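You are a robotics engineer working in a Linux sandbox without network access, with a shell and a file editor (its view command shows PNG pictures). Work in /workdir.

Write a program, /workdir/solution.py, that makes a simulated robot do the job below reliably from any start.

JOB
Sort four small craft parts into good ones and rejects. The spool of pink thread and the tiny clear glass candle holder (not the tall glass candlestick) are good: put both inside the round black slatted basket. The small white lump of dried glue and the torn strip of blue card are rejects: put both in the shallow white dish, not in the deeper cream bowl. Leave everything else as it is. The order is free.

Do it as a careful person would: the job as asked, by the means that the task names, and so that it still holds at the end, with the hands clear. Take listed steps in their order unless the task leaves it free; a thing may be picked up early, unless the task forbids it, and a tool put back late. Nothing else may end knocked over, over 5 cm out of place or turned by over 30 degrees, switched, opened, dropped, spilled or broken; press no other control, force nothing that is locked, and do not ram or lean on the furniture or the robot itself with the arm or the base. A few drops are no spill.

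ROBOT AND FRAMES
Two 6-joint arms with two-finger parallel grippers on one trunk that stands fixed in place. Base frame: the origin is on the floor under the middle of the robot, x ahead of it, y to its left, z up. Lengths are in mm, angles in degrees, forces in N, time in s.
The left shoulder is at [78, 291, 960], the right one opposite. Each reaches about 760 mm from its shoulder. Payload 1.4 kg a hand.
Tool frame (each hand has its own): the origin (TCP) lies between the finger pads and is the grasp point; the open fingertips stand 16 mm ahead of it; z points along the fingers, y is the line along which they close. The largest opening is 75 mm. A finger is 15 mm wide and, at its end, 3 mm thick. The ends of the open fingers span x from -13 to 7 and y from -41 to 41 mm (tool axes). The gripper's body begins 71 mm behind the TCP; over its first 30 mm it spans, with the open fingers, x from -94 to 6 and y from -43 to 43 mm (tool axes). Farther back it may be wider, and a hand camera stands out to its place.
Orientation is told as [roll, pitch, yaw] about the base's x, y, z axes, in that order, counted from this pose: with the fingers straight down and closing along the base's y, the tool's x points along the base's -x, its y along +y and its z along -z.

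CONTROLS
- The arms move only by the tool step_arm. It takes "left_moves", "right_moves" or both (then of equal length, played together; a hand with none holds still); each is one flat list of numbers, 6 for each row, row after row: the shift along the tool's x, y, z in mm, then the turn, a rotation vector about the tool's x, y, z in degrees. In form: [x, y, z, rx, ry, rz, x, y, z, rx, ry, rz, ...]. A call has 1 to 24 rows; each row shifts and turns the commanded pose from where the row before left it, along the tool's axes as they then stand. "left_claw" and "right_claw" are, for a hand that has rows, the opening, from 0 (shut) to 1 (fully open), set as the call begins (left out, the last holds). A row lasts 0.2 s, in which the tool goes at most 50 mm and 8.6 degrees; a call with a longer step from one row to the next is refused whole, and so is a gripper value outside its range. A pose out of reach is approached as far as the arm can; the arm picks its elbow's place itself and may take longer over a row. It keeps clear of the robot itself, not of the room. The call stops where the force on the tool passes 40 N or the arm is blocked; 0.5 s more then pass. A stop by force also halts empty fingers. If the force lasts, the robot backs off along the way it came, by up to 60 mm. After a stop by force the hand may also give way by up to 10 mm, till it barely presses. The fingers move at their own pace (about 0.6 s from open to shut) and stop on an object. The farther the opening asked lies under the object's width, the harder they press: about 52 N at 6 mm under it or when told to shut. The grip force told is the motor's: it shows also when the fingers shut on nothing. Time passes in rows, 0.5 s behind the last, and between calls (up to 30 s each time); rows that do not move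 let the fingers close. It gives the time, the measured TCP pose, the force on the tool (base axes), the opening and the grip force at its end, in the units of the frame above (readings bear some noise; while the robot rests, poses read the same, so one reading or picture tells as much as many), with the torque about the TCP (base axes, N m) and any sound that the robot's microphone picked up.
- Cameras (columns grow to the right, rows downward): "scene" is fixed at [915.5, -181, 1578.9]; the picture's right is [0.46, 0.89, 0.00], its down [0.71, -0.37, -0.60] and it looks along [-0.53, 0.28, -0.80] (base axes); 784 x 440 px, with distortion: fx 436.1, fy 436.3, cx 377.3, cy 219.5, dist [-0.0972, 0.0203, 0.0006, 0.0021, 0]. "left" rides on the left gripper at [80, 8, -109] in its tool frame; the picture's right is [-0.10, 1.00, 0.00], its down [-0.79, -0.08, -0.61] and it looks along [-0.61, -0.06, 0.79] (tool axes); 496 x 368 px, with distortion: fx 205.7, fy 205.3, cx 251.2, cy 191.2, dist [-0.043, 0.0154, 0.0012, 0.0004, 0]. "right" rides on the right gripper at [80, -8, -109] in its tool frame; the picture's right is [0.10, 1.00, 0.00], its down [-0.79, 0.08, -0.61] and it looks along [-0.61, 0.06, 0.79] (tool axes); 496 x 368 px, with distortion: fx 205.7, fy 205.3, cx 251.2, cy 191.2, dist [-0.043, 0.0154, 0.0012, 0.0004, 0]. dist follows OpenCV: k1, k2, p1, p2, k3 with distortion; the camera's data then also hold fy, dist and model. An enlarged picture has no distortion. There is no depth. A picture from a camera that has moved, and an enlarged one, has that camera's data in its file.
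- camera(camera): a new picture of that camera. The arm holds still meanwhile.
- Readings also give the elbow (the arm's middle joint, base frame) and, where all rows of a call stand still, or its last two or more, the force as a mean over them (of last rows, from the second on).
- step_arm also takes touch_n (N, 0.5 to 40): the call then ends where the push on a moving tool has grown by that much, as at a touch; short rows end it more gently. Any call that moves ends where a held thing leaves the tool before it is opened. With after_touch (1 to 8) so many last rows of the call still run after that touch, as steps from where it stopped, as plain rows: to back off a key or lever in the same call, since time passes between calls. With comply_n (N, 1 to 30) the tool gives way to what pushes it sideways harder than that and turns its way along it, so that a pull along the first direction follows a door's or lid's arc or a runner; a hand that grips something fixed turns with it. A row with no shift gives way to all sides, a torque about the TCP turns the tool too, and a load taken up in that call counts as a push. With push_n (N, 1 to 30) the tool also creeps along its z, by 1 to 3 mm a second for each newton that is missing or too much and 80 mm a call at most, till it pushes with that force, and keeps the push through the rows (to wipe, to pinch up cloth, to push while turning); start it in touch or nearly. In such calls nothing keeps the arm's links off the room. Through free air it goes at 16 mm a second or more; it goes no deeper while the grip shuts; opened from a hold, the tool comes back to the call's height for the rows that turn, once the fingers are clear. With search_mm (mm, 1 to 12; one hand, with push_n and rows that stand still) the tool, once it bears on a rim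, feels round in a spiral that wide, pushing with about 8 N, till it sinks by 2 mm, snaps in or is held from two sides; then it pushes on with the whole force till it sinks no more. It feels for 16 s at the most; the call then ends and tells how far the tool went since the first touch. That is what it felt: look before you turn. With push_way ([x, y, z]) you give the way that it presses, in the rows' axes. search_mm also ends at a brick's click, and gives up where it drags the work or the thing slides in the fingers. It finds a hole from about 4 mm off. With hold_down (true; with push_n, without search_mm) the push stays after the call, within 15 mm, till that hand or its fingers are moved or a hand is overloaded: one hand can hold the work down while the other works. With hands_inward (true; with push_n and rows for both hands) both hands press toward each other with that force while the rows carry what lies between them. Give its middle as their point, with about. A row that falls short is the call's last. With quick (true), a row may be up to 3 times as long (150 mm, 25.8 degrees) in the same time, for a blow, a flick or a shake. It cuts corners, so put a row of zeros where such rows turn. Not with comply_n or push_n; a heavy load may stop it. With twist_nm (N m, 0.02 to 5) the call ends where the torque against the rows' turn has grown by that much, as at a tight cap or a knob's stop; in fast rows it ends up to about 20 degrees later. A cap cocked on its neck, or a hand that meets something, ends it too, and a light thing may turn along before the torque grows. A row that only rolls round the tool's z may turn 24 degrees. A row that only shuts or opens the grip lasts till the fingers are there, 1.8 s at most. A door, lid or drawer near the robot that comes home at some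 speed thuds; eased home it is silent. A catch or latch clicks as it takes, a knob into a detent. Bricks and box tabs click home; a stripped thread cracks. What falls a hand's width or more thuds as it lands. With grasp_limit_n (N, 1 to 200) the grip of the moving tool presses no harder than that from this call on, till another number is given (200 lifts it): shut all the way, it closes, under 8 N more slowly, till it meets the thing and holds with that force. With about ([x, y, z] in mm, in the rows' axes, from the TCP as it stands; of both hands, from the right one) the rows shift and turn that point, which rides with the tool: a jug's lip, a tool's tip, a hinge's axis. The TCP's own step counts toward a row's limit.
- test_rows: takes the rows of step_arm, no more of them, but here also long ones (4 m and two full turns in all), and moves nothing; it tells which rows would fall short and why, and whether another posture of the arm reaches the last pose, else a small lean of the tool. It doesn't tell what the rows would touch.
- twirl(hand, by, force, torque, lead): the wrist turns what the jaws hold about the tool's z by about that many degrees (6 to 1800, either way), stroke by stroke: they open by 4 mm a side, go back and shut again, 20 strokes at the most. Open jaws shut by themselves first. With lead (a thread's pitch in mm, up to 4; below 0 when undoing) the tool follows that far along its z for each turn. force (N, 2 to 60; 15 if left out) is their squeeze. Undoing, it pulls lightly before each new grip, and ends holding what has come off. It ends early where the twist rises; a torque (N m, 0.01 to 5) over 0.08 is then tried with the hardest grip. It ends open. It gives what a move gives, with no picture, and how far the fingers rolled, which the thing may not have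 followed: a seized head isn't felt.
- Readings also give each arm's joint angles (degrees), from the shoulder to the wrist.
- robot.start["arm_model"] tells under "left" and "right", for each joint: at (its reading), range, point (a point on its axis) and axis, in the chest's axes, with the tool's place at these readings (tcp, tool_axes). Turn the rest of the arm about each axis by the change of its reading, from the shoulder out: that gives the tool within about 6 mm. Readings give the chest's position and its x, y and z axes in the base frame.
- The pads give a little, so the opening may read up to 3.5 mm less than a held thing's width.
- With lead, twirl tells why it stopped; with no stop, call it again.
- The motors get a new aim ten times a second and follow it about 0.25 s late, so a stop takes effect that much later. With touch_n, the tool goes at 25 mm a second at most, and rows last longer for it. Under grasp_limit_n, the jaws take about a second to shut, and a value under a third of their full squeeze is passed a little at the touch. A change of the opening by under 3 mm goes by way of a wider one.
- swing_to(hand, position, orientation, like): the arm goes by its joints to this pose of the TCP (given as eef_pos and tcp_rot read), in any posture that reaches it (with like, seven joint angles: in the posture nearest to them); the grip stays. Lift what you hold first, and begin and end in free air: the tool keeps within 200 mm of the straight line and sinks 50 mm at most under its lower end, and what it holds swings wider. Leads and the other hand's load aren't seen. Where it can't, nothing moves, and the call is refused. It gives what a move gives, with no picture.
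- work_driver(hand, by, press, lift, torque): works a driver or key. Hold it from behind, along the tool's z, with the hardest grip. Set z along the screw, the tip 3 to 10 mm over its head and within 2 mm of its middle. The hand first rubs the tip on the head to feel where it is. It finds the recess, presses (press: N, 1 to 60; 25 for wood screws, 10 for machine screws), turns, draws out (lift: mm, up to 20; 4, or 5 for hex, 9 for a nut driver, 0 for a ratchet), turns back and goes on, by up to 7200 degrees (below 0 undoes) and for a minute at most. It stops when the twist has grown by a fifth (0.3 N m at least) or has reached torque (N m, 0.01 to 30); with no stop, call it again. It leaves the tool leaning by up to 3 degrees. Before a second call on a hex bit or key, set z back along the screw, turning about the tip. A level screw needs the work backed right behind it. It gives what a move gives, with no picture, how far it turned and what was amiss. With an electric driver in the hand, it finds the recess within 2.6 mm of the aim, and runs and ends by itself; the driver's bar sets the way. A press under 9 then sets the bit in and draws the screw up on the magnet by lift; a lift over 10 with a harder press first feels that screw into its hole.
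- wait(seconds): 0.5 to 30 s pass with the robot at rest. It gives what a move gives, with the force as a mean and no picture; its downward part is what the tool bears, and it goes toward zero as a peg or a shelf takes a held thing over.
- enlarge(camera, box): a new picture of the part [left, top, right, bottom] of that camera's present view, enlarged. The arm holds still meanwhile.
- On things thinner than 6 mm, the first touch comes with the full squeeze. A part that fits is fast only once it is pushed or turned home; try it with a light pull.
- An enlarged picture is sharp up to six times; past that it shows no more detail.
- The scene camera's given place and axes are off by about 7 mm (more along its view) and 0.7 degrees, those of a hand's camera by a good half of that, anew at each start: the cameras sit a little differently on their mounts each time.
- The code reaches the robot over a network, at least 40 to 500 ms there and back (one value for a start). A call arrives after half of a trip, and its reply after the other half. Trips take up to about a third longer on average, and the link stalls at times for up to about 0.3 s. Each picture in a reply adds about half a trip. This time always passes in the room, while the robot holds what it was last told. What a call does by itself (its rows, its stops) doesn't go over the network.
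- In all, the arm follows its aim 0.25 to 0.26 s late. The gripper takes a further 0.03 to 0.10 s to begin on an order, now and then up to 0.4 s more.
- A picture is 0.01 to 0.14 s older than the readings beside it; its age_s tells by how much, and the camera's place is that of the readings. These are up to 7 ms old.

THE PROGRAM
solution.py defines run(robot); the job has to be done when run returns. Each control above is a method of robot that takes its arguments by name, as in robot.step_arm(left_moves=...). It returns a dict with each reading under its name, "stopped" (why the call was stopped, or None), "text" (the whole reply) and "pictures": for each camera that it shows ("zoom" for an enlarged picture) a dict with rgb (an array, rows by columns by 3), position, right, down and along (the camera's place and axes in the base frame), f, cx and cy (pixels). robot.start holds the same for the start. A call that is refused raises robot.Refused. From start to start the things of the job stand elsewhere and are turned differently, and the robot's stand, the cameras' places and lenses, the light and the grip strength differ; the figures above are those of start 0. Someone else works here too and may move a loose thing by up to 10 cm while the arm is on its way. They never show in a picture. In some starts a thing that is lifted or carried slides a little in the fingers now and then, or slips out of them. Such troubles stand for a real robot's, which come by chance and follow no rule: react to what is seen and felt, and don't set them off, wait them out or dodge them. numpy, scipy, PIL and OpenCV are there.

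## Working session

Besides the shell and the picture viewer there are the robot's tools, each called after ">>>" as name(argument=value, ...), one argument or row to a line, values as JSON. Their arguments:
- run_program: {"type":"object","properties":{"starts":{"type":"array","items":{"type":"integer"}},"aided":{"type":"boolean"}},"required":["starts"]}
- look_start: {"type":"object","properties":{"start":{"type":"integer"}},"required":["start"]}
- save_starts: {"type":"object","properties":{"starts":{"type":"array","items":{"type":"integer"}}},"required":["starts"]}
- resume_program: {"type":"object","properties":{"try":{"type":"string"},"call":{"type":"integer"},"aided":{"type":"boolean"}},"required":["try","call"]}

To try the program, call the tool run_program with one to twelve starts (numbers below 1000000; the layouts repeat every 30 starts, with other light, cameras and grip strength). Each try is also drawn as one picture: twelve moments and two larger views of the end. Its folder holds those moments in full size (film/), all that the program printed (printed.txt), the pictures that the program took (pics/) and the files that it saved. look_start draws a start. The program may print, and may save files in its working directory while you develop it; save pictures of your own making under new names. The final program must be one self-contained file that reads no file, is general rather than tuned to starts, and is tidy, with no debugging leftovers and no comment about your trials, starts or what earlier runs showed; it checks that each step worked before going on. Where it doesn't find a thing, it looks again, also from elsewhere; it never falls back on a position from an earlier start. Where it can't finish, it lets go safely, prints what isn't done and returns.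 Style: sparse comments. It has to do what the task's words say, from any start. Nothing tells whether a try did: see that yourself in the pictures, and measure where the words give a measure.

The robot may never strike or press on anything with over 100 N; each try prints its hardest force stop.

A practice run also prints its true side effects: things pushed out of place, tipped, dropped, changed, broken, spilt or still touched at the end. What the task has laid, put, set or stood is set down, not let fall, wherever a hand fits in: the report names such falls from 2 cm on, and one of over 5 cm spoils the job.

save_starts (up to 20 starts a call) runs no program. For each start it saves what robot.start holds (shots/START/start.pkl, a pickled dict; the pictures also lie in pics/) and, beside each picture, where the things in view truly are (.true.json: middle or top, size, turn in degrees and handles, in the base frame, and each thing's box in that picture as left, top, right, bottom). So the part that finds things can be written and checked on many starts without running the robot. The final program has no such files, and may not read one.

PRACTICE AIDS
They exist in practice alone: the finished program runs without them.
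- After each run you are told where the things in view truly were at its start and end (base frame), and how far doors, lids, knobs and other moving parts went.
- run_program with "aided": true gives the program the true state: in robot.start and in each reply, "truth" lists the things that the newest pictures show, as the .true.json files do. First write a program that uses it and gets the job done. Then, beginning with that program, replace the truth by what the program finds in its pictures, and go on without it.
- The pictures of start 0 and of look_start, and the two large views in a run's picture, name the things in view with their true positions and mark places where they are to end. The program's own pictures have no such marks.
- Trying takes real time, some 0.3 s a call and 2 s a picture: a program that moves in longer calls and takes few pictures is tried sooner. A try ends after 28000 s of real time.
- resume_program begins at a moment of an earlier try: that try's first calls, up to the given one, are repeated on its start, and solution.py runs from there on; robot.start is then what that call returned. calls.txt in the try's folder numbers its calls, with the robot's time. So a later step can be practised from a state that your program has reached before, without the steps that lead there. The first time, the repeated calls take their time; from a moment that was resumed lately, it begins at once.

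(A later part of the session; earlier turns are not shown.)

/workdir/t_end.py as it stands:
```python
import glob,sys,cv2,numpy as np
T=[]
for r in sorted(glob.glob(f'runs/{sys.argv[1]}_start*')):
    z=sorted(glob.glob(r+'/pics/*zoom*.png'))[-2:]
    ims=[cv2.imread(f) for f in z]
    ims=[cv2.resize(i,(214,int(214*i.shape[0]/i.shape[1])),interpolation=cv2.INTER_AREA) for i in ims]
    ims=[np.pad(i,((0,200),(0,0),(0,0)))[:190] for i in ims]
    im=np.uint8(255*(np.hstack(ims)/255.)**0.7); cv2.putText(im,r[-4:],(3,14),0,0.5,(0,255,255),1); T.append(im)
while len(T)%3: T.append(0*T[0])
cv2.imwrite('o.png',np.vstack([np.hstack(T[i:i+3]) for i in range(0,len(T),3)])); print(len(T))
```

>>> run_program(
  starts=[4020,4021,4022,4023,4024,4025,4026,4027,4028,4029,4030,4031],
  aided=false,
)

```text
start 4020: the program ran to its end; ended at 252 s after 152 calls; force stops 0; side effects: none; picture: runs/050_start4020/film.png
truly, at the start (base frame, mm): thread spool middle [414.0, 54.0, 771.0], turned 78.0 degrees; round slatted basket middle [659.0, 2.0, 788.0], turned -45.0 degrees; small glass candle holder middle [361.0, 30.0, 764.0], turned 104.0 degrees; dried glue wad middle [292.0, 131.0, 756.0], turned -29.0 degrees; trinket dish middle [542.0, 111.0, 762.0], turned -141.0 degrees; torn card scrap middle [452.0, -44.0, 759.0], turned 53.0 degrees; ring light middle [514.0, 321.0, 955.0], turned -45.0 degrees; ring light key middle [493.0, 309.0, 772.0], slid to -0.0 (shut 0.0, open 2.0); eraser middle [553.0, -161.0, 756.0], turned -45.0 degrees; wide glue brush middle [624.0, 175.0, 756.0], turned -41.0 degrees
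truly, at the end (base frame, mm): thread spool middle [659.0, -1.0, 775.0], turned 67.0 degrees; round slatted basket middle [659.0, 2.0, 788.0], turned -45.0 degrees; small glass candle holder middle [691.0, 18.0, 768.0], turned 65.0 degrees; dried glue wad middle [534.0, 102.0, 764.0], turned -57.0 degrees; trinket dish middle [546.0, 114.0, 762.0], turned -141.0 degrees; torn card scrap middle [555.0, 123.0, 773.0], turned -44.0 degrees; glued vase middle [255.0, 648.0, 802.0], turned -45.0 degrees; shallow plastic tub middle [274.0, 668.0, 777.0], turned -28.0 degrees; glue dish middle [141.0, 754.0, 763.0], turned -26.0 degrees; silver glitter jar lid middle [133.0, 870.0, 866.0], turned -45.0 degrees; flat glue brush middle [-13.0, 845.0, 756.0], turned -53.0 degrees; silver glitter jar middle [133.0, 870.0, 811.0], turned -45.0 degrees
truly, parts that move: ring light key slides from 0 (shut) to 2 (open) mm: -0 at the start, -0 to -0 on the way, -0 at the end

start 4021: the program ran to its end; ended at 347 s after 172 calls; force stops 0; side effects: none; picture: runs/050_start4021/film.png
truly, at the start (base frame, mm): thread spool middle [526.0, -233.0, 771.0], turned 47.0 degrees; round slatted basket middle [695.0, -104.0, 788.0], turned -45.0 degrees; small glass candle holder middle [445.0, -55.0, 764.0], turned -125.0 degrees; dried glue wad middle [429.0, -118.0, 756.0], turned -54.0 degrees; trinket dish middle [567.0, 14.0, 762.0], turned 65.0 degrees; torn card scrap middle [478.0, -165.0, 759.0], turned -8.0 degrees; ring light middle [549.0, 215.0, 955.0], turned -45.0 degrees; ring light key middle [528.0, 203.0, 772.0], slid to -0.0 (shut 0.0, open 2.0)
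truly, at the end (base frame, mm): thread spool middle [679.0, -108.0, 775.0], turned 60.0 degrees; round slatted basket middle [695.0, -104.0, 788.0], turned -45.0 degrees; small glass candle holder middle [720.0, -91.0, 768.0], turned -150.0 degrees; dried glue wad middle [554.0, 16.0, 768.0], turned -76.0 degrees; trinket dish middle [567.0, 14.0, 762.0], turned 65.0 degrees; torn card scrap middle [571.0, 11.0, 771.0], turned 39.0 degrees; glue dish middle [176.0, 648.0, 763.0], turned -26.0 degrees; silver glitter jar lid middle [168.0, 764.0, 866.0], turned -45.0 degrees; glued vase middle [290.0, 542.0, 802.0], turned -45.0 degrees; flat glue brush middle [22.0, 739.0, 756.0], turned -53.0 degrees; silver glitter jar middle [168.0, 764.0, 811.0], turned -45.0 degrees; shallow plastic tub middle [309.0, 562.0, 777.0], turned -28.0 degrees; glue bottle lid middle [95.0, 823.0, 861.0], turned 105.0 degrees; glue bottle middle [95.0, 823.0, 807.0], turned 105.0 degrees; tall glass candlestick middle [260.0, 790.0, 852.0], turned -35.0 degrees
truly, parts that move: ring light key slides from 0 (shut) to 2 (open) mm: -0 at the start, -0 to -0 on the way, -0 at the end; tripod clamp jaw slides from -2 (shut) to 20 (open) mm: -0.3 at the start, -0.3 to -0.3 on the way, -0.3 at the end

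start 4022: the program ran to its end; ended at 625 s after 395 calls; force stops 0; side effects: none; picture: runs/050_start4022/film.png
truly, at the start (base frame, mm): thread spool middle [620.0, 25.0, 771.0], turned -1.0 degrees; round slatted basket middle [737.0, -133.0, 788.0], turned -36.0 degrees; small glass candle holder middle [562.0, -70.0, 764.0], turned 128.0 degrees; dried glue wad middle [374.0, 104.0, 756.0], turned 69.0 degrees; trinket dish middle [512.0, 52.0, 762.0], turned -44.0 degrees; torn card scrap middle [440.0, -98.0, 759.0], turned -23.0 degrees; ring light middle [585.0, 251.0, 955.0], turned -45.0 degrees; ring light key middle [564.0, 238.0, 772.0], slid to -0.0 (shut 0.0, open 2.0)
truly, at the end (base frame, mm): thread spool middle [720.0, -139.0, 775.0], turned -14.0 degrees; round slatted basket middle [735.0, -134.0, 788.0], turned -35.0 degrees; small glass candle holder middle [754.0, -122.0, 768.0], turned 110.0 degrees; dried glue wad middle [523.0, 61.0, 764.0], turned -169.0 degrees; trinket dish middle [511.0, 52.0, 762.0], turned -44.0 degrees; torn card scrap middle [509.0, -15.0, 776.0], turned 90.0 degrees; glued vase middle [325.0, 578.0, 802.0], turned -45.0 degrees; silver glitter jar lid middle [204.0, 799.0, 866.0], turned -45.0 degrees; flat glue brush middle [57.0, 774.0, 756.0], turned -53.0 degrees; shallow plastic tub middle [344.0, 598.0, 777.0], turned -28.0 degrees; silver glitter jar middle [204.0, 799.0, 811.0], turned -45.0 degrees; glue bottle lid middle [131.0, 858.0, 861.0], turned 105.0 degrees; glue bottle middle [131.0, 858.0, 807.0], turned 105.0 degrees; tall glass candlestick middle [296.0, 825.0, 852.0], turned -35.0 degrees
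truly, parts that move: ring light key slides from 0 (shut) to 2 (open) mm: -0 at the start, -0 to -0 on the way, -0 at the end
Not done: the card is not in the dish.

start 4023: the program ran to its end; ended at 256 s after 152 calls; force stops 0; side effects: none; picture: runs/050_start4023/film.png
truly, at the start (base frame, mm): thread spool middle [532.0, -126.0, 771.0], turned -67.0 degrees; round slatted basket middle [684.0, -102.0, 788.0], turned -44.0 degrees; small glass candle holder middle [558.0, -33.0, 764.0], turned -120.0 degrees; dried glue wad middle [380.0, -35.0, 756.0], turned -145.0 degrees; trinket dish middle [476.0, 131.0, 762.0], turned 138.0 degrees; torn card scrap middle [489.0, -40.0, 759.0], turned 146.0 degrees; ring light middle [549.0, 286.0, 955.0], turned -45.0 degrees; ring light key middle [528.0, 274.0, 772.0], slid to -0.0 (shut 0.0, open 2.0); eraser middle [589.0, -196.0, 756.0], turned -45.0 degrees
truly, at the end (base frame, mm): thread spool middle [663.0, -111.0, 775.0], turned -71.0 degrees; round slatted basket middle [684.0, -102.0, 788.0], turned -44.0 degrees; small glass candle holder middle [706.0, -83.0, 768.0], turned -127.0 degrees; dried glue wad middle [465.0, 119.0, 764.0], turned -63.0 degrees; trinket dish middle [476.0, 132.0, 762.0], turned 138.0 degrees; torn card scrap middle [483.0, 139.0, 771.0], turned 138.0 degrees; glued vase middle [290.0, 613.0, 802.0], turned -45.0 degrees; glue dish middle [176.0, 719.0, 763.0], turned -26.0 degrees; shallow plastic tub middle [309.0, 633.0, 777.0], turned -28.0 degrees; flat glue brush middle [22.0, 810.0, 756.0], turned -53.0 degrees
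truly, parts that move: ring light key slides from 0 (shut) to 2 (open) mm: -0 at the start, -0 to -0 on the way, -0 at the end

start 4024: the program ran to its end; ended at 238 s after 143 calls; force stops 0; side effects: none; picture: runs/050_start4024/film.png
truly, at the start (base frame, mm): thread spool middle [371.0, -30.0, 771.0], turned 83.0 degrees; round slatted basket middle [624.0, -33.0, 788.0], turned -45.0 degrees; small glass candle holder middle [395.0, -80.0, 764.0], turned 160.0 degrees; dried glue wad middle [382.0, 52.0, 756.0], turned -34.0 degrees; trinket dish middle [475.0, 115.0, 762.0], turned -45.0 degrees; torn card scrap middle [503.0, -112.0, 759.0], turned 42.0 degrees; ring light middle [479.0, 286.0, 955.0], turned -45.0 degrees; eraser middle [518.0, -196.0, 756.0], turned -45.0 degrees; ring light key middle [457.0, 274.0, 772.0], slid to -0.0 (shut 0.0, open 2.0); wide glue brush middle [589.0, 139.0, 756.0], turned -41.0 degrees
truly, at the end (base frame, mm): thread spool middle [616.0, -38.0, 775.0], turned 69.0 degrees; round slatted basket middle [624.0, -33.0, 788.0], turned -45.0 degrees; small glass candle holder middle [651.0, -35.0, 768.0], turned 97.0 degrees; dried glue wad middle [464.0, 127.0, 768.0], turned -44.0 degrees; trinket dish middle [475.0, 115.0, 762.0], turned -45.0 degrees; torn card scrap middle [476.0, 115.0, 769.0], turned 48.0 degrees; glued vase middle [219.0, 613.0, 802.0], turned -45.0 degrees; shallow plastic tub middle [238.0, 633.0, 777.0], turned -28.0 degrees; glue dish middle [105.0, 719.0, 763.0], turned -26.0 degrees; silver glitter jar lid middle [97.0, 834.0, 866.0], turned -45.0 degrees; silver glitter jar middle [97.0, 834.0, 811.0], turned -45.0 degrees; flat glue brush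 middle [-49.0, 810.0, 756.0], turned -53.0 degrees; glue bottle lid middle [24.0, 894.0, 861.0], turned 105.0 degrees; tall glass candlestick middle [190.0, 861.0, 852.0], turned -35.0 degrees; glue bottle middle [24.0, 894.0, 807.0], turned 105.0 degrees; tripod clamp jaw middle [396.0, 794.0, 1029.0], slid to -0.3 (shut -2.0, open 20.0)
truly, parts that move: ring light key slides from 0 (shut) to 2 (open) mm: -0 at the start, -0 to -0 on the way, -0 at the end; tripod clamp jaw slides from -2 (shut) to 20 (open) mm: -0.3 at the start, -0.3 to -0.3 on the way, -0.3 at the end

start 4025: the program ran to its end; ended at 284 s after 161 calls; force stops 0; side effects: none; picture: runs/050_start4025/film.png
truly, at the start (base frame, mm): thread spool middle [400.0, -74.0, 771.0], turned -156.0 degrees; round slatted basket middle [653.0, -134.0, 788.0], turned 54.0 degrees; small glass candle holder middle [533.0, 24.0, 764.0], turned 17.0 degrees; dried glue wad middle [282.0, -15.0, 756.0], turned -125.0 degrees; trinket dish middle [395.0, 101.0, 762.0], turned 149.0 degrees; torn card scrap middle [467.0, -153.0, 759.0], turned -171.0 degrees; ring light middle [514.0, 251.0, 955.0], turned -45.0 degrees; eraser middle [553.0, -232.0, 756.0], turned -45.0 degrees; ring light key middle [493.0, 238.0, 772.0], slid to -0.0 (shut 0.0, open 2.0)
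truly, at the end (base frame, mm): thread spool middle [631.0, -144.0, 775.0], turned -164.0 degrees; round slatted basket middle [653.0, -134.0, 788.0], turned 54.0 degrees; small glass candle holder middle [667.0, -118.0, 768.0], turned 17.0 degrees; dried glue wad middle [380.0, 108.0, 764.0], turned 116.0 degrees; trinket dish middle [395.0, 101.0, 762.0], turned 149.0 degrees; torn card scrap middle [402.0, 96.0, 770.0], turned -124.0 degrees; glued vase middle [255.0, 578.0, 802.0], turned -45.0 degrees; glue dish middle [141.0, 684.0, 763.0], turned -26.0 degrees; shallow plastic tub middle [274.0, 598.0, 777.0], turned -28.0 degrees; flat glue brush middle [-13.0, 774.0, 756.0], turned -53.0 degrees
truly, parts that move: ring light key slides from 0 (shut) to 2 (open) mm: -0 at the start, -0 to -0 on the way, -0 at the end; tripod clamp jaw slides from -2 (shut) to 20 (open) mm: -0.3 at the start, -0.3 to -0.3 on the way, -0.3 at the end

start 4026: the program ran to its end; ended at 312 s after 144 calls; force stops 0; side effects: none; picture: runs/050_start4026/film.png
truly, at the start (base frame, mm): thread spool middle [525.0, -106.0, 771.0], turned -164.0 degrees; round slatted basket middle [624.0, -34.0, 788.0], turned -45.0 degrees; small glass candle holder middle [445.0, -115.0, 764.0], turned -129.0 degrees; dried glue wad middle [279.0, 65.0, 756.0], turned -47.0 degrees; trinket dish middle [480.0, 66.0, 762.0], turned 129.0 degrees; torn card scrap middle [383.0, -44.0, 759.0], turned -26.0 degrees; ring light middle [479.0, 286.0, 955.0], turned -45.0 degrees; ring light key middle [457.0, 274.0, 772.0], slid to -0.0 (shut 0.0, open 2.0); wide glue brush middle [589.0, 139.0, 756.0], turned -41.0 degrees; brush water cup middle [561.0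, 366.0, 793.0], turned -45.0 degrees; bead bowl middle [629.0, 262.0, 773.0], turned -45.0 degrees
truly, at the end (base frame, mm): thread spool middle [605.0, -52.0, 775.0], turned -146.0 degrees; round slatted basket middle [624.0, -34.0, 788.0], turned -45.0 degrees; small glass candle holder middle [632.0, -13.0, 768.0], turned -125.0 degrees; dried glue wad middle [481.0, 49.0, 766.0], turned -109.0 degrees; trinket dish middle [480.0, 66.0, 762.0], turned 128.0 degrees; torn card scrap middle [480.0, 66.0, 769.0], turned 6.0 degrees; glued vase middle [219.0, 613.0, 802.0], turned -45.0 degrees; shallow plastic tub middle [238.0, 633.0, 777.0], turned -28.0 degrees; glue dish middle [105.0, 719.0, 763.0], turned -26.0 degrees; silver glitter jar lid middle [98.0, 834.0, 866.0], turned -45.0 degrees; silver glitter jar middle [98.0, 834.0, 811.0], turned -45.0 degrees; flat glue brush middle [-49.0, 810.0, 756.0], turned -53.0 degrees; glue bottle lid middle [25.0, 894.0, 861.0], turned 105.0 degrees; tall glass candlestick middle [190.0, 861.0, 852.0], turned -35.0 degrees; plastic offcut middle [23.0, 851.0, 751.0], turned -38.0 degrees; print key middle [296.0, 868.0, 1007.0], slid to -0.0 (shut 0.0, open 2.0)
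truly, parts that move: ring light key slides from 0 (shut) to 2 (open) mm: -0 at the start, -0 to -0 on the way, -0 at the end; tripod clamp jaw slides from -2 (shut) to 20 (open) mm: -0.3 at the start, -0.3 to -0.3 on the way, -0.3 at the end; tripod head turns from 0 (shut) to 25 (open) degrees: 0.2 at the start, 0.2 to 0.2 on the way, 0.2 at the end; print key slides from 0 (shut) to 2 (open) mm: -0 at the start, -0 to -0 on the way, -0 at the end

start 4027: the program ran to its end; ended at 323 s after 148 calls; force stops 0; side effects: none; picture: runs/050_start4027/film.png
truly, at the start (base frame, mm): thread spool middle [414.0, -74.0, 771.0], turned -111.0 degrees; round slatted basket middle [624.0, -34.0, 788.0], turned -45.0 degrees; small glass candle holder middle [470.0, -45.0, 764.0], turned 99.0 degrees; dried glue wad middle [319.0, 119.0, 756.0], turned 76.0 degrees; trinket dish middle [491.0, 102.0, 762.0], turned 143.0 degrees; torn card scrap middle [370.0, 36.0, 759.0], turned 30.0 degrees; ring light middle [479.0, 286.0, 955.0], turned -45.0 degrees; ring light key middle [457.0, 274.0, 772.0], slid to -0.0 (shut 0.0, open 2.0); brush water cup middle [561.0, 366.0, 793.0], turned -45.0 degrees; wide glue brush middle [589.0, 139.0, 756.0], turned -41.0 degrees; bead bowl middle [629.0, 262.0, 773.0], turned -45.0 degrees; eraser middle [518.0, -196.0, 756.0], turned -45.0 degrees
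truly, at the end (base frame, mm): thread spool middle [609.0, -51.0, 775.0], turned -116.0 degrees; round slatted basket middle [624.0, -35.0, 788.0], turned -46.0 degrees; small glass candle holder middle [641.0, -19.0, 768.0], turned 93.0 degrees; dried glue wad middle [481.0, 92.0, 764.0], turned 103.0 degrees; trinket dish middle [491.0, 102.0, 762.0], turned 143.0 degrees; torn card scrap middle [499.0, 109.0, 772.0], turned -45.0 degrees; glued vase middle [219.0, 613.0, 802.0], turned -45.0 degrees; shallow plastic tub middle [238.0, 633.0, 777.0], turned -28.0 degrees; glue dish middle [105.0, 719.0, 763.0], turned -26.0 degrees; silver glitter jar lid middle [98.0, 834.0, 866.0], turned -45.0 degrees; silver glitter jar middle [98.0, 834.0, 811.0], turned -45.0 degrees; flat glue brush middle [-49.0, 810.0, 756.0], turned -53.0 degrees; tall glass candlestick middle [190.0, 861.0, 852.0], turned -35.0 degrees; glue bottle lid middle [25.0, 894.0, 861.0], turned 105.0 degrees; tripod clamp jaw middle [396.0, 794.0, 1029.0], slid to -0.3 (shut -2.0, open 20.0); glue bottle middle [25.0, 894.0, 807.0], turned 105.0 degrees
truly, parts that move: ring light key slides from 0 (shut) to 2 (open) mm: -0 at the start, -0 to -0 on the way, -0 at the end; tripod clamp jaw slides from -2 (shut) to 20 (open) mm: -0.3 at the start, -0.3 to -0.3 on the way, -0.3 at the end; tripod head turns from 0 (shut) to 25 (open) degrees: 0.2 at the start, 0.2 to 0.2 on the way, 0.2 at the end

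start 4028: the program ran to its end; ended at 493 s after 322 calls; force stops 0; side effects: none; picture: runs/050_start4028/film.png
truly, at the start (base frame, mm): thread spool middle [583.0, -173.0, 771.0], turned -31.0 degrees; round slatted basket middle [762.0, -179.0, 788.0], turned 132.0 degrees; small glass candle holder middle [438.0, -46.0, 764.0], turned 10.0 degrees; dried glue wad middle [319.0, 77.0, 756.0], turned -89.0 degrees; trinket dish middle [593.0, 58.0, 762.0], turned 112.0 degrees; torn card scrap middle [547.0, -101.0, 759.0], turned -137.0 degrees; ring light middle [585.0, 251.0, 955.0], turned -45.0 degrees; ring light key middle [563.0, 239.0, 772.0], slid to -0.0 (shut 0.0, open 2.0); eraser middle [624.0, -231.0, 756.0], turned -45.0 degrees
truly, at the end (base frame, mm): thread spool middle [752.0, -181.0, 775.0], turned -86.0 degrees; round slatted basket middle [757.0, -183.0, 788.0], turned 134.0 degrees; small glass candle holder middle [794.0, -188.0, 768.0], turned -1.0 degrees; dried glue wad middle [578.0, 70.0, 764.0], turned -66.0 degrees; trinket dish middle [592.0, 58.0, 762.0], turned 112.0 degrees; torn card scrap middle [598.0, 53.0, 771.0], turned -145.0 degrees; glue dish middle [211.0, 684.0, 763.0], turned -26.0 degrees; glued vase middle [325.0, 578.0, 802.0], turned -45.0 degrees; shallow plastic tub middle [344.0, 598.0, 777.0], turned -28.0 degrees; flat glue brush middle [57.0, 774.0, 756.0], turned -53.0 degrees; silver glitter jar middle [203.0, 799.0, 811.0], turned -45.0 degrees
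truly, parts that move: ring light key slides from 0 (shut) to 2 (open) mm: -0 at the start, -0 to -0 on the way, -0 at the end

start 4029: the program ran to its end; ended at 274 s after 168 calls; force stops 0; side effects: none; picture: runs/050_start4029/film.png
truly, at the start (base frame, mm): thread spool middle [496.0, -24.0, 771.0], turned -40.0 degrees; round slatted basket middle [730.0, -69.0, 788.0], turned -45.0 degrees; small glass candle holder middle [442.0, 33.0, 764.0], turned 62.0 degrees; dried glue wad middle [396.0, -45.0, 756.0], turned 81.0 degrees; trinket dish middle [582.0, 80.0, 762.0], turned -45.0 degrees; torn card scrap middle [489.0, -123.0, 759.0], turned -125.0 degrees; ring light middle [585.0, 251.0, 955.0], turned -45.0 degrees; ring light key middle [563.0, 239.0, 772.0], slid to -0.0 (shut 0.0, open 2.0); eraser middle [624.0, -231.0, 756.0], turned -45.0 degrees
truly, at the end (base frame, mm): thread spool middle [724.0, -78.0, 775.0], turned -27.0 degrees; round slatted basket middle [727.0, -76.0, 788.0], turned -42.0 degrees; small glass candle holder middle [768.0, -68.0, 768.0], turned 53.0 degrees; dried glue wad middle [580.0, 60.0, 764.0], turned 131.0 degrees; trinket dish middle [581.0, 78.0, 762.0], turned -45.0 degrees; torn card scrap middle [586.0, 84.0, 771.0], turned 160.0 degrees; glued vase middle [325.0, 578.0, 802.0], turned -45.0 degrees; shallow plastic tub middle [344.0, 598.0, 777.0], turned -28.0 degrees
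truly, parts that move: ring light key slides from 0 (shut) to 2 (open) mm: -0 at the start, -0 to -0 on the way, -0 at the end

start 4030: the program ran to its end; ended at 267 s after 158 calls; force stops 0; side effects: none; picture: runs/050_start4030/film.png
truly, at the start (base frame, mm): thread spool middle [485.0, 18.0, 771.0], turned -154.0 degrees; round slatted basket middle [638.0, -23.0, 788.0], turned 44.0 degrees; small glass candle holder middle [447.0, 91.0, 764.0], turned 147.0 degrees; dried glue wad middle [325.0, 48.0, 756.0], turned 144.0 degrees; trinket dish middle [511.0, 150.0, 762.0], turned -45.0 degrees; torn card scrap middle [501.0, -74.0, 759.0], turned 156.0 degrees; ring light middle [514.0, 321.0, 955.0], turned -45.0 degrees; ring light key middle [493.0, 309.0, 772.0], slid to -0.0 (shut 0.0, open 2.0); eraser middle [553.0, -161.0, 756.0], turned -45.0 degrees; wide glue brush middle [624.0, 175.0, 756.0], turned -41.0 degrees; brush water cup middle [596.0, 401.0, 793.0], turned -45.0 degrees
truly, at the end (base frame, mm): thread spool middle [629.0, -29.0, 775.0], turned -167.0 degrees; round slatted basket middle [638.0, -23.0, 788.0], turned 43.0 degrees; small glass candle holder middle [670.0, -22.0, 768.0], turned 131.0 degrees; dried glue wad middle [497.0, 157.0, 764.0], turned 126.0 degrees; trinket dish middle [514.0, 149.0, 762.0], turned -44.0 degrees; torn card scrap middle [519.0, 146.0, 770.0], turned -135.0 degrees; glued vase middle [255.0, 648.0, 802.0], turned -45.0 degrees; shallow plastic tub middle [274.0, 668.0, 777.0], turned -28.0 degrees; glue dish middle [141.0, 754.0, 763.0], turned -26.0 degrees; silver glitter jar lid middle [133.0, 870.0, 866.0], turned -45.0 degrees; flat glue brush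 middle [-13.0, 845.0, 756.0], turned -53.0 degrees; silver glitter jar middle [133.0, 870.0, 811.0], turned -45.0 degrees
truly, parts that move: ring light key slides from 0 (shut) to 2 (open) mm: -0 at the start, -0 to -0 on the way, -0 at the end

start 4031: the program ran to its end; ended at 274 s after 145 calls; force stops 0; side effects: small glass candle holder was let fall 3 cm into its place; picture: runs/050_start4031/film.png
truly, at the start (base frame, mm): thread spool middle [622.0, 39.0, 771.0], turned 33.0 degrees; round slatted basket middle [765.0, -34.0, 788.0], turned -45.0 degrees; small glass candle holder middle [624.0, -76.0, 764.0], turned -144.0 degrees; dried glue wad middle [435.0, 13.0, 756.0], turned 150.0 degrees; trinket dish middle [509.0, 113.0, 762.0], turned 11.0 degrees; torn card scrap middle [574.0, -142.0, 759.0], turned 24.0 degrees; ring light middle [620.0, 286.0, 955.0], turned -45.0 degrees; ring light key middle [599.0, 274.0, 772.0], slid to -0.0 (shut 0.0, open 2.0)
truly, at the end (base frame, mm): thread spool middle [732.0, -35.0, 775.0], turned 12.0 degrees; round slatted basket middle [762.0, -40.0, 788.0], turned -41.0 degrees; small glass candle holder middle [759.0, -49.0, 768.0], turned -141.0 degrees; dried glue wad middle [523.0, 103.0, 764.0], turned 164.0 degrees; trinket dish middle [508.0, 112.0, 762.0], turned 12.0 degrees; torn card scrap middle [504.0, 116.0, 769.0], turned 41.0 degrees; glue dish middle [247.0, 719.0, 763.0], turned -26.0 degrees; glued vase middle [361.0, 613.0, 802.0], turned -45.0 degrees; flat glue brush middle [93.0, 810.0, 756.0], turned -53.0 degrees; silver glitter jar lid middle [239.0, 834.0, 866.0], turned -45.0 degrees; shallow plastic tub middle [380.0, 633.0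, 777.0], turned -28.0 degrees; silver glitter jar middle [239.0, 834.0, 811.0], turned -45.0 degrees; glue bottle lid middle [166.0, 894.0, 861.0], turned 105.0 degrees; plastic offcut middle [164.0, 851.0, 751.0], turned -38.0 degrees
truly, parts that move: ring light key slides from 0 (shut) to 2 (open) mm: -0 at the start, -0 to -0 on the way, -0 at the end
```

```bash
cd /workdir && cmp solution.py solution_050.bak && ls runs | grep '^050' && python3 t_end.py 050 && for d in runs/050_*; do echo "== $d"; cat $d/printed.txt | tail -5; done
```

```text
050_start4020
050_start4021
050_start4022
050_start4023
050_start4024
050_start4025
050_start4026
050_start4027
050_start4028
050_start4029
050_start4030
050_start4031
12
== runs/050_start4020
== runs/050_start4021
== runs/050_start4022
Not done: the card is not in the dish.
== runs/050_start4023
== runs/050_start4024
== runs/050_start4025
== runs/050_start4026
== runs/050_start4027
== runs/050_start4028
== runs/050_start4029
== runs/050_start4030
== runs/050_start4031
```

View /workdir/o.png

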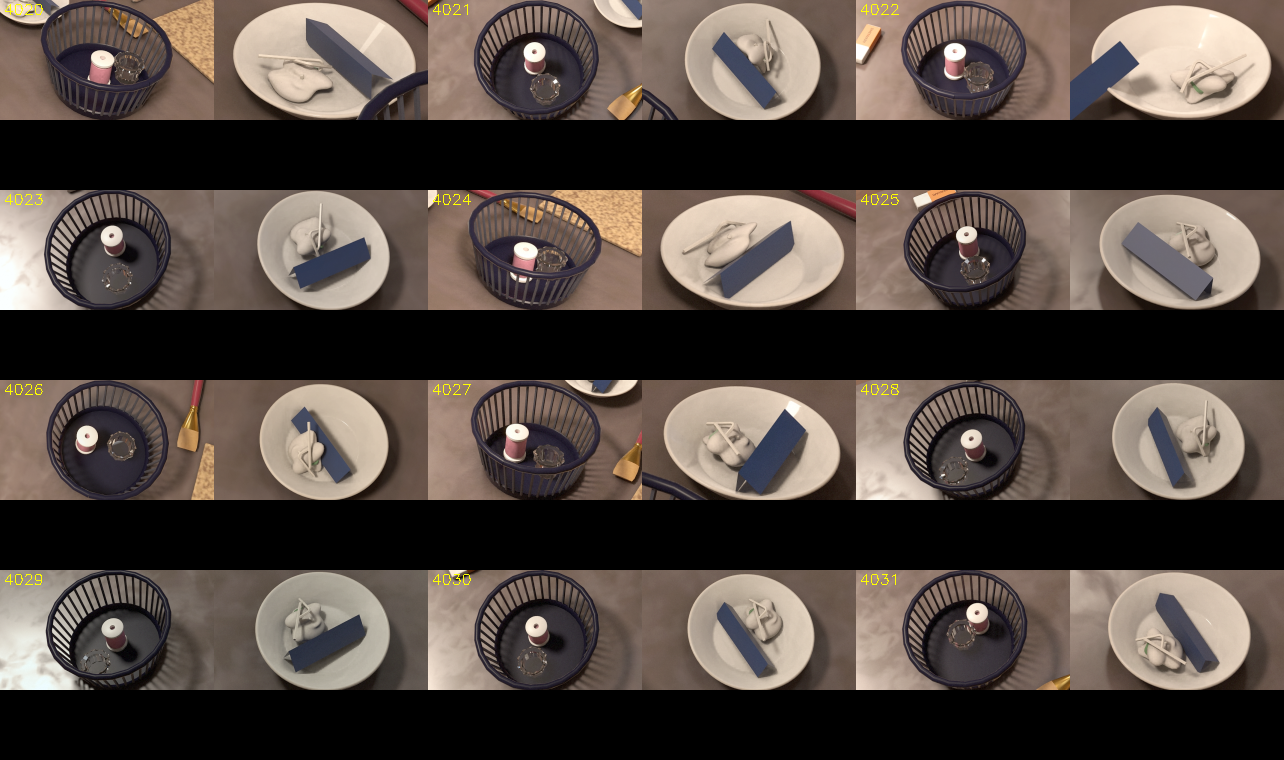

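```bash
cd /workdir && ls runs/050_start4022 runs/050_start4022/pics | head -150 && cat tiles.py && cat t_end.py
```

```text
runs/050_start4022:
calls.txt
film
film.png
pics
printed.txt
solution.py

runs/050_start4022/pics:
000_left.json
000_left.png
000_right.json
000_right.png
000_scene.json
000_scene.png
001_scene.json
001_scene.png
002_zoom.json
002_zoom.png
003_zoom.json
003_zoom.png
004_zoom.json
004_zoom.png
006_zoom.json
006_zoom.png
012_right.json
012_right.png
014_right.json
014_right.png
015_zoom.json
015_zoom.png
019_right.json
019_right.png
020_zoom.json
020_zoom.png
029_right.json
029_right.png
033_scene.json
033_scene.png
040_scene.json
040_scene.png
050_scene.json
050_scene.png
051_zoom.json
051_zoom.png
055_right.json
055_right.png
056_zoom.json
056_zoom.png
060_right.json
060_right.png
061_zoom.json
061_zoom.png
071_right.json
071_right.png
076_scene.json
076_scene.png
081_scene.json
081_scene.png
090_scene.json
090_scene.png
091_zoom.json
091_zoom.png
095_right.json
095_right.png
096_zoom.json
096_zoom.png
099_right.json
099_right.png
100_zoom.json
100_zoom.png
122_scene.json
122_scene.png
123_zoom.json
123_zoom.png
124_scene.json
124_scene.png
125_zoom.json
125_zoom.png
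126_zoom.json
126_zoom.png
127_zoom.json
127_zoom.png
128_zoom.json
128_zoom.png
131_right.json
131_right.png
134_right.json
134_right.png
139_right.json
139_right.png
140_right.json
140_right.png
141_zoom.json
141_zoom.png
146_scene.json
146_scene.png
147_zoom.json
147_zoom.png
148_scene.json
148_scene.png
149_zoom.json
149_zoom.png
150_zoom.json
150_zoom.png
151_zoom.json
151_zoom.png
152_zoom.json
152_zoom.png
155_right.json
155_right.png
158_right.json
158_right.png
163_right.json
163_right.png
164_right.json
164_right.png
165_zoom.json
165_zoom.png
170_scene.json
170_scene.png
171_zoom.json
171_zoom.png
174_right.json
174_right.png
175_zoom.json
175_zoom.png
178_right.json
178_right.png
179_zoom.json
179_zoom.png
192_right.json
192_right.png
197_scene.json
197_scene.png
200_scene.json
200_scene.png
208_scene.json
208_scene.png
209_zoom.json
209_zoom.png
211_scene.json
211_scene.png
212_zoom.json
212_zoom.png
213_zoom.json
213_zoom.png
214_scene.json
214_scene.png
215_zoom.json
import sys,cv2,glob,numpy as np
r=sys.argv[1];ims=[]
for n in sys.argv[2:]:
    f=glob.glob(f'/workdir/runs/{r}/pics/{int(n):03d}_*.png')[0];im=cv2.imread(f);s=min(400/im.shape[1],290/im.shape[0]);im=cv2.resize(im,None,fx=s,fy=s,interpolation=cv2.INTER_AREA)
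    im=np.pad(im,((0,290-im.shape[0]),(0,400-im.shape[1]),(0,0)));cv2.putText(im,n,(5,18),0,0.6,(0,255,255),1);ims.append(im)
while len(ims)%4: ims.append(0*ims[0])
cv2.imwrite('/workdir/o.png',np.vstack([np.hstack(ims[i:i+4]) for i in range(0,len(ims),4)]))
import glob,sys,cv2,numpy as np
T=[]
for r in sorted(glob.glob(f'runs/{sys.argv[1]}_start*')):
    z=sorted(glob.glob(r+'/pics/*zoom*.png'))[-2:]
    ims=[cv2.imread(f) for f in z]
    ims=[cv2.resize(i,(214,int(214*i.shape[0]/i.shape[1])),interpolation=cv2.INTER_AREA) for i in ims]
    ims=[np.pad(i,((0,200),(0,0),(0,0)))[:190] for i in ims]
    im=np.uint8(255*(np.hstack(ims)/255.)**0.7); cv2.putText(im,r[-4:],(3,14),0,0.5,(0,255,255),1); T.append(im)
while len(T)%3: T.append(0*T[0])
cv2.imwrite('o.png',np.vstack([np.hstack(T[i:i+3]) for i in range(0,len(T),3)])); print(len(T))
```

```bash
cd /workdir && cut -c1-170 runs/050_start4022/calls.txt | sed -n 120,400p | awk '{print}' | cut -c1-110 | head -290
```

```text
120 211.9 s step_arm
121 213.4 s step_arm
122 213.5 s camera
123 214.0 s enlarge
124 214.2 s camera
125 214.7 s enlarge
126 215.2 s enlarge
127 215.5 s enlarge
128 215.9 s enlarge
129 221.5 s step_arm
130 223.2 s step_arm
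131 223.3 s camera
132 226.2 s step_arm
133 226.3 s camera
134 230.1 s step_arm
135 232.1 s step_arm
136 233.4 s step_arm
137 235.8 s step_arm
138 235.8 s camera
139 236.1 s camera
140 236.3 s enlarge
141 240.1 s step_arm
142 245.5 s step_arm
143 247.0 s step_arm
144 247.1 s camera
145 247.7 s enlarge
146 253.3 s step_arm
147 255.4 s step_arm
148 255.5 s camera
149 255.7 s enlarge
150 257.5 s step_arm
151 259.2 s step_arm
152 259.3 s camera
153 259.5 s enlarge
154 262.7 s step_arm
155 263.6 s step_arm
156 264.4 s step_arm
157 265.4 s step_arm
158 268.6 s step_arm
159 271.6 s step_arm
160 275.6 s step_arm
161 276.3 s step_arm
162 282.1 s step_arm
163 283.8 s step_arm
164 283.8 s camera
165 284.8 s step_arm
166 285.8 s step_arm
167 287.0 s step_arm
168 288.0 s step_arm
169 288.1 s camera
170 289.6 s step_arm
171 290.6 s step_arm
172 290.6 s camera
173 292.4 s step_arm
174 295.0 s step_arm
175 296.4 s step_arm
176 301.1 s step_arm
177 306.5 s step_arm
178 308.3 s step_arm
179 308.3 s camera
180 308.9 s enlarge
181 310.3 s step_arm
182 310.4 s camera
183 310.9 s enlarge
184 311.2 s enlarge
185 311.3 s camera
186 311.9 s enlarge
187 312.4 s enlarge
188 312.7 s enlarge
189 313.2 s enlarge
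190 318.9 s step_arm
191 320.6 s step_arm
192 320.7 s camera
193 323.5 s step_arm
194 323.6 s camera
195 327.5 s step_arm
196 329.5 s step_arm
197 330.9 s step_arm
198 333.2 s step_arm
199 333.3 s camera
200 333.5 s camera
201 333.8 s enlarge
202 337.5 s step_arm
203 342.9 s step_arm
204 344.4 s step_arm
205 344.5 s camera
206 345.0 s enlarge
207 345.2 s camera
208 345.7 s enlarge
209 346.2 s enlarge
210 346.4 s enlarge
211 346.9 s enlarge
212 352.4 s step_arm
213 354.2 s step_arm
214 354.2 s camera
215 357.1 s step_arm
216 357.2 s camera
217 361.0 s step_arm
218 362.9 s step_arm
219 364.3 s step_arm
220 366.7 s step_arm
221 366.7 s camera
222 367.0 s camera
223 367.2 s enlarge
224 371.0 s step_arm
225 376.4 s step_arm
226 377.9 s step_arm
227 378.0 s camera
228 378.6 s enlarge
229 378.8 s camera
230 379.3 s enlarge
231 379.8 s enlarge
232 380.0 s enlarge
233 380.5 s enlarge
234 386.1 s step_arm
235 387.9 s step_arm
236 387.9 s camera
237 390.8 s step_arm
238 390.8 s camera
239 394.5 s step_arm
240 396.5 s step_arm
241 397.9 s step_arm
242 400.2 s step_arm
243 400.3 s camera
244 400.6 s camera
245 400.8 s enlarge
246 404.6 s step_arm
247 410.0 s step_arm
248 411.6 s step_arm
249 411.6 s camera
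250 412.1 s enlarge
251 413.7 s step_arm
252 413.7 s camera
253 414.5 s enlarge
254 414.7 s enlarge
255 414.9 s camera
256 415.4 s enlarge
257 415.9 s enlarge
258 416.1 s enlarge
259 416.6 s enlarge
260 422.3 s step_arm
261 424.1 s step_arm
262 424.2 s camera
263 427.1 s step_arm
264 427.1 s camera
265 431.0 s step_arm
266 432.9 s step_arm
267 434.3 s step_arm
268 436.7 s step_arm
269 436.7 s camera
270 437.0 s camera
271 437.2 s enlarge
272 440.9 s step_arm
273 446.3 s step_arm
274 447.9 s step_arm
275 447.9 s camera
276 448.5 s enlarge
277 448.7 s camera
278 449.3 s enlarge
279 449.8 s enlarge
280 450.1 s enlarge
281 450.7 s enlarge
282 456.3 s step_arm
283 458.1 s step_arm
284 458.1 s camera
285 461.1 s step_arm
286 461.1 s camera
287 465.0 s step_arm
288 467.1 s step_arm
289 468.4 s step_arm
290 470.8 s step_arm
291 470.9 s camera
292 471.1 s camera
293 471.4 s enlarge
294 475.1 s step_arm
295 480.5 s step_arm
296 482.1 s step_arm
297 482.1 s camera
298 482.7 s enlarge
299 482.9 s camera
300 483.5 s enlarge
301 484.1 s enlarge
302 484.3 s enlarge
303 484.9 s enlarge
304 490.5 s step_arm
305 492.2 s step_arm
306 492.3 s camera
307 495.2 s step_arm
308 495.3 s camera
309 499.2 s step_arm
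310 501.2 s step_arm
311 502.7 s step_arm
312 505.1 s step_arm
313 505.2 s camera
314 505.4 s camera
315 505.6 s enlarge
316 509.3 s step_arm
317 514.7 s step_arm
318 516.2 s step_arm
319 516.3 s camera
320 516.8 s enlarge
321 518.3 s step_arm
322 518.4 s camera
323 518.8 s enlarge
324 519.0 s enlarge
325 519.2 s camera
326 519.7 s enlarge
327 520.2 s enlarge
328 520.5 s enlarge
329 521.0 s enlarge
330 526.6 s step_arm
331 528.4 s step_arm
332 528.4 s camera
333 531.4 s step_arm
334 531.4 s camera
335 535.3 s step_arm
336 537.3 s step_arm
337 538.7 s step_arm
338 541.0 s step_arm
339 541.1 s camera
340 541.3 s camera
341 541.6 s enlarge
342 545.4 s step_arm
343 550.8 s step_arm
344 552.4 s step_arm
345 552.4 s camera
346 552.9 s enlarge
347 553.1 s camera
348 553.6 s enlarge
349 554.1 s enlarge
350 554.4 s enlarge
351 554.9 s enlarge
352 560.7 s step_arm
353 562.4 s step_arm
354 562.5 s camera
355 565.4 s step_arm
356 565.5 s camera
357 569.5 s step_arm
358 571.5 s step_arm
359 572.9 s step_arm
360 575.2 s step_arm
361 575.3 s camera
362 575.6 s camera
363 575.9 s enlarge
364 579.7 s step_arm
365 585.1 s step_arm
366 586.6 s step_arm
367 586.7 s camera
368 587.2 s enlarge
369 587.4 s camera
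370 587.9 s enlarge
371 588.4 s enlarge
372 588.6 s enlarge
373 589.1 s enlarge
374 594.7 s step_arm
375 596.5 s step_arm
376 596.5 s camera
377 599.4 s step_arm
378 599.4 s camera
379 603.5 s step_arm
380 605.5 s step_arm
381 606.8 s step_arm
382 609.2 s step_arm
383 609.2 s camera
384 609.5 s camera
385 609.8 s enlarge
386 613.5 s step_arm
387 618.9 s step_arm
388 620.4 s step_arm
389 620.5 s camera
390 621.0 s enlarge
391 622.5 s step_arm
392 622.6 s camera
393 623.1 s enlarge
394 623.4 s enlarge
395 624.9 s step_arm
```

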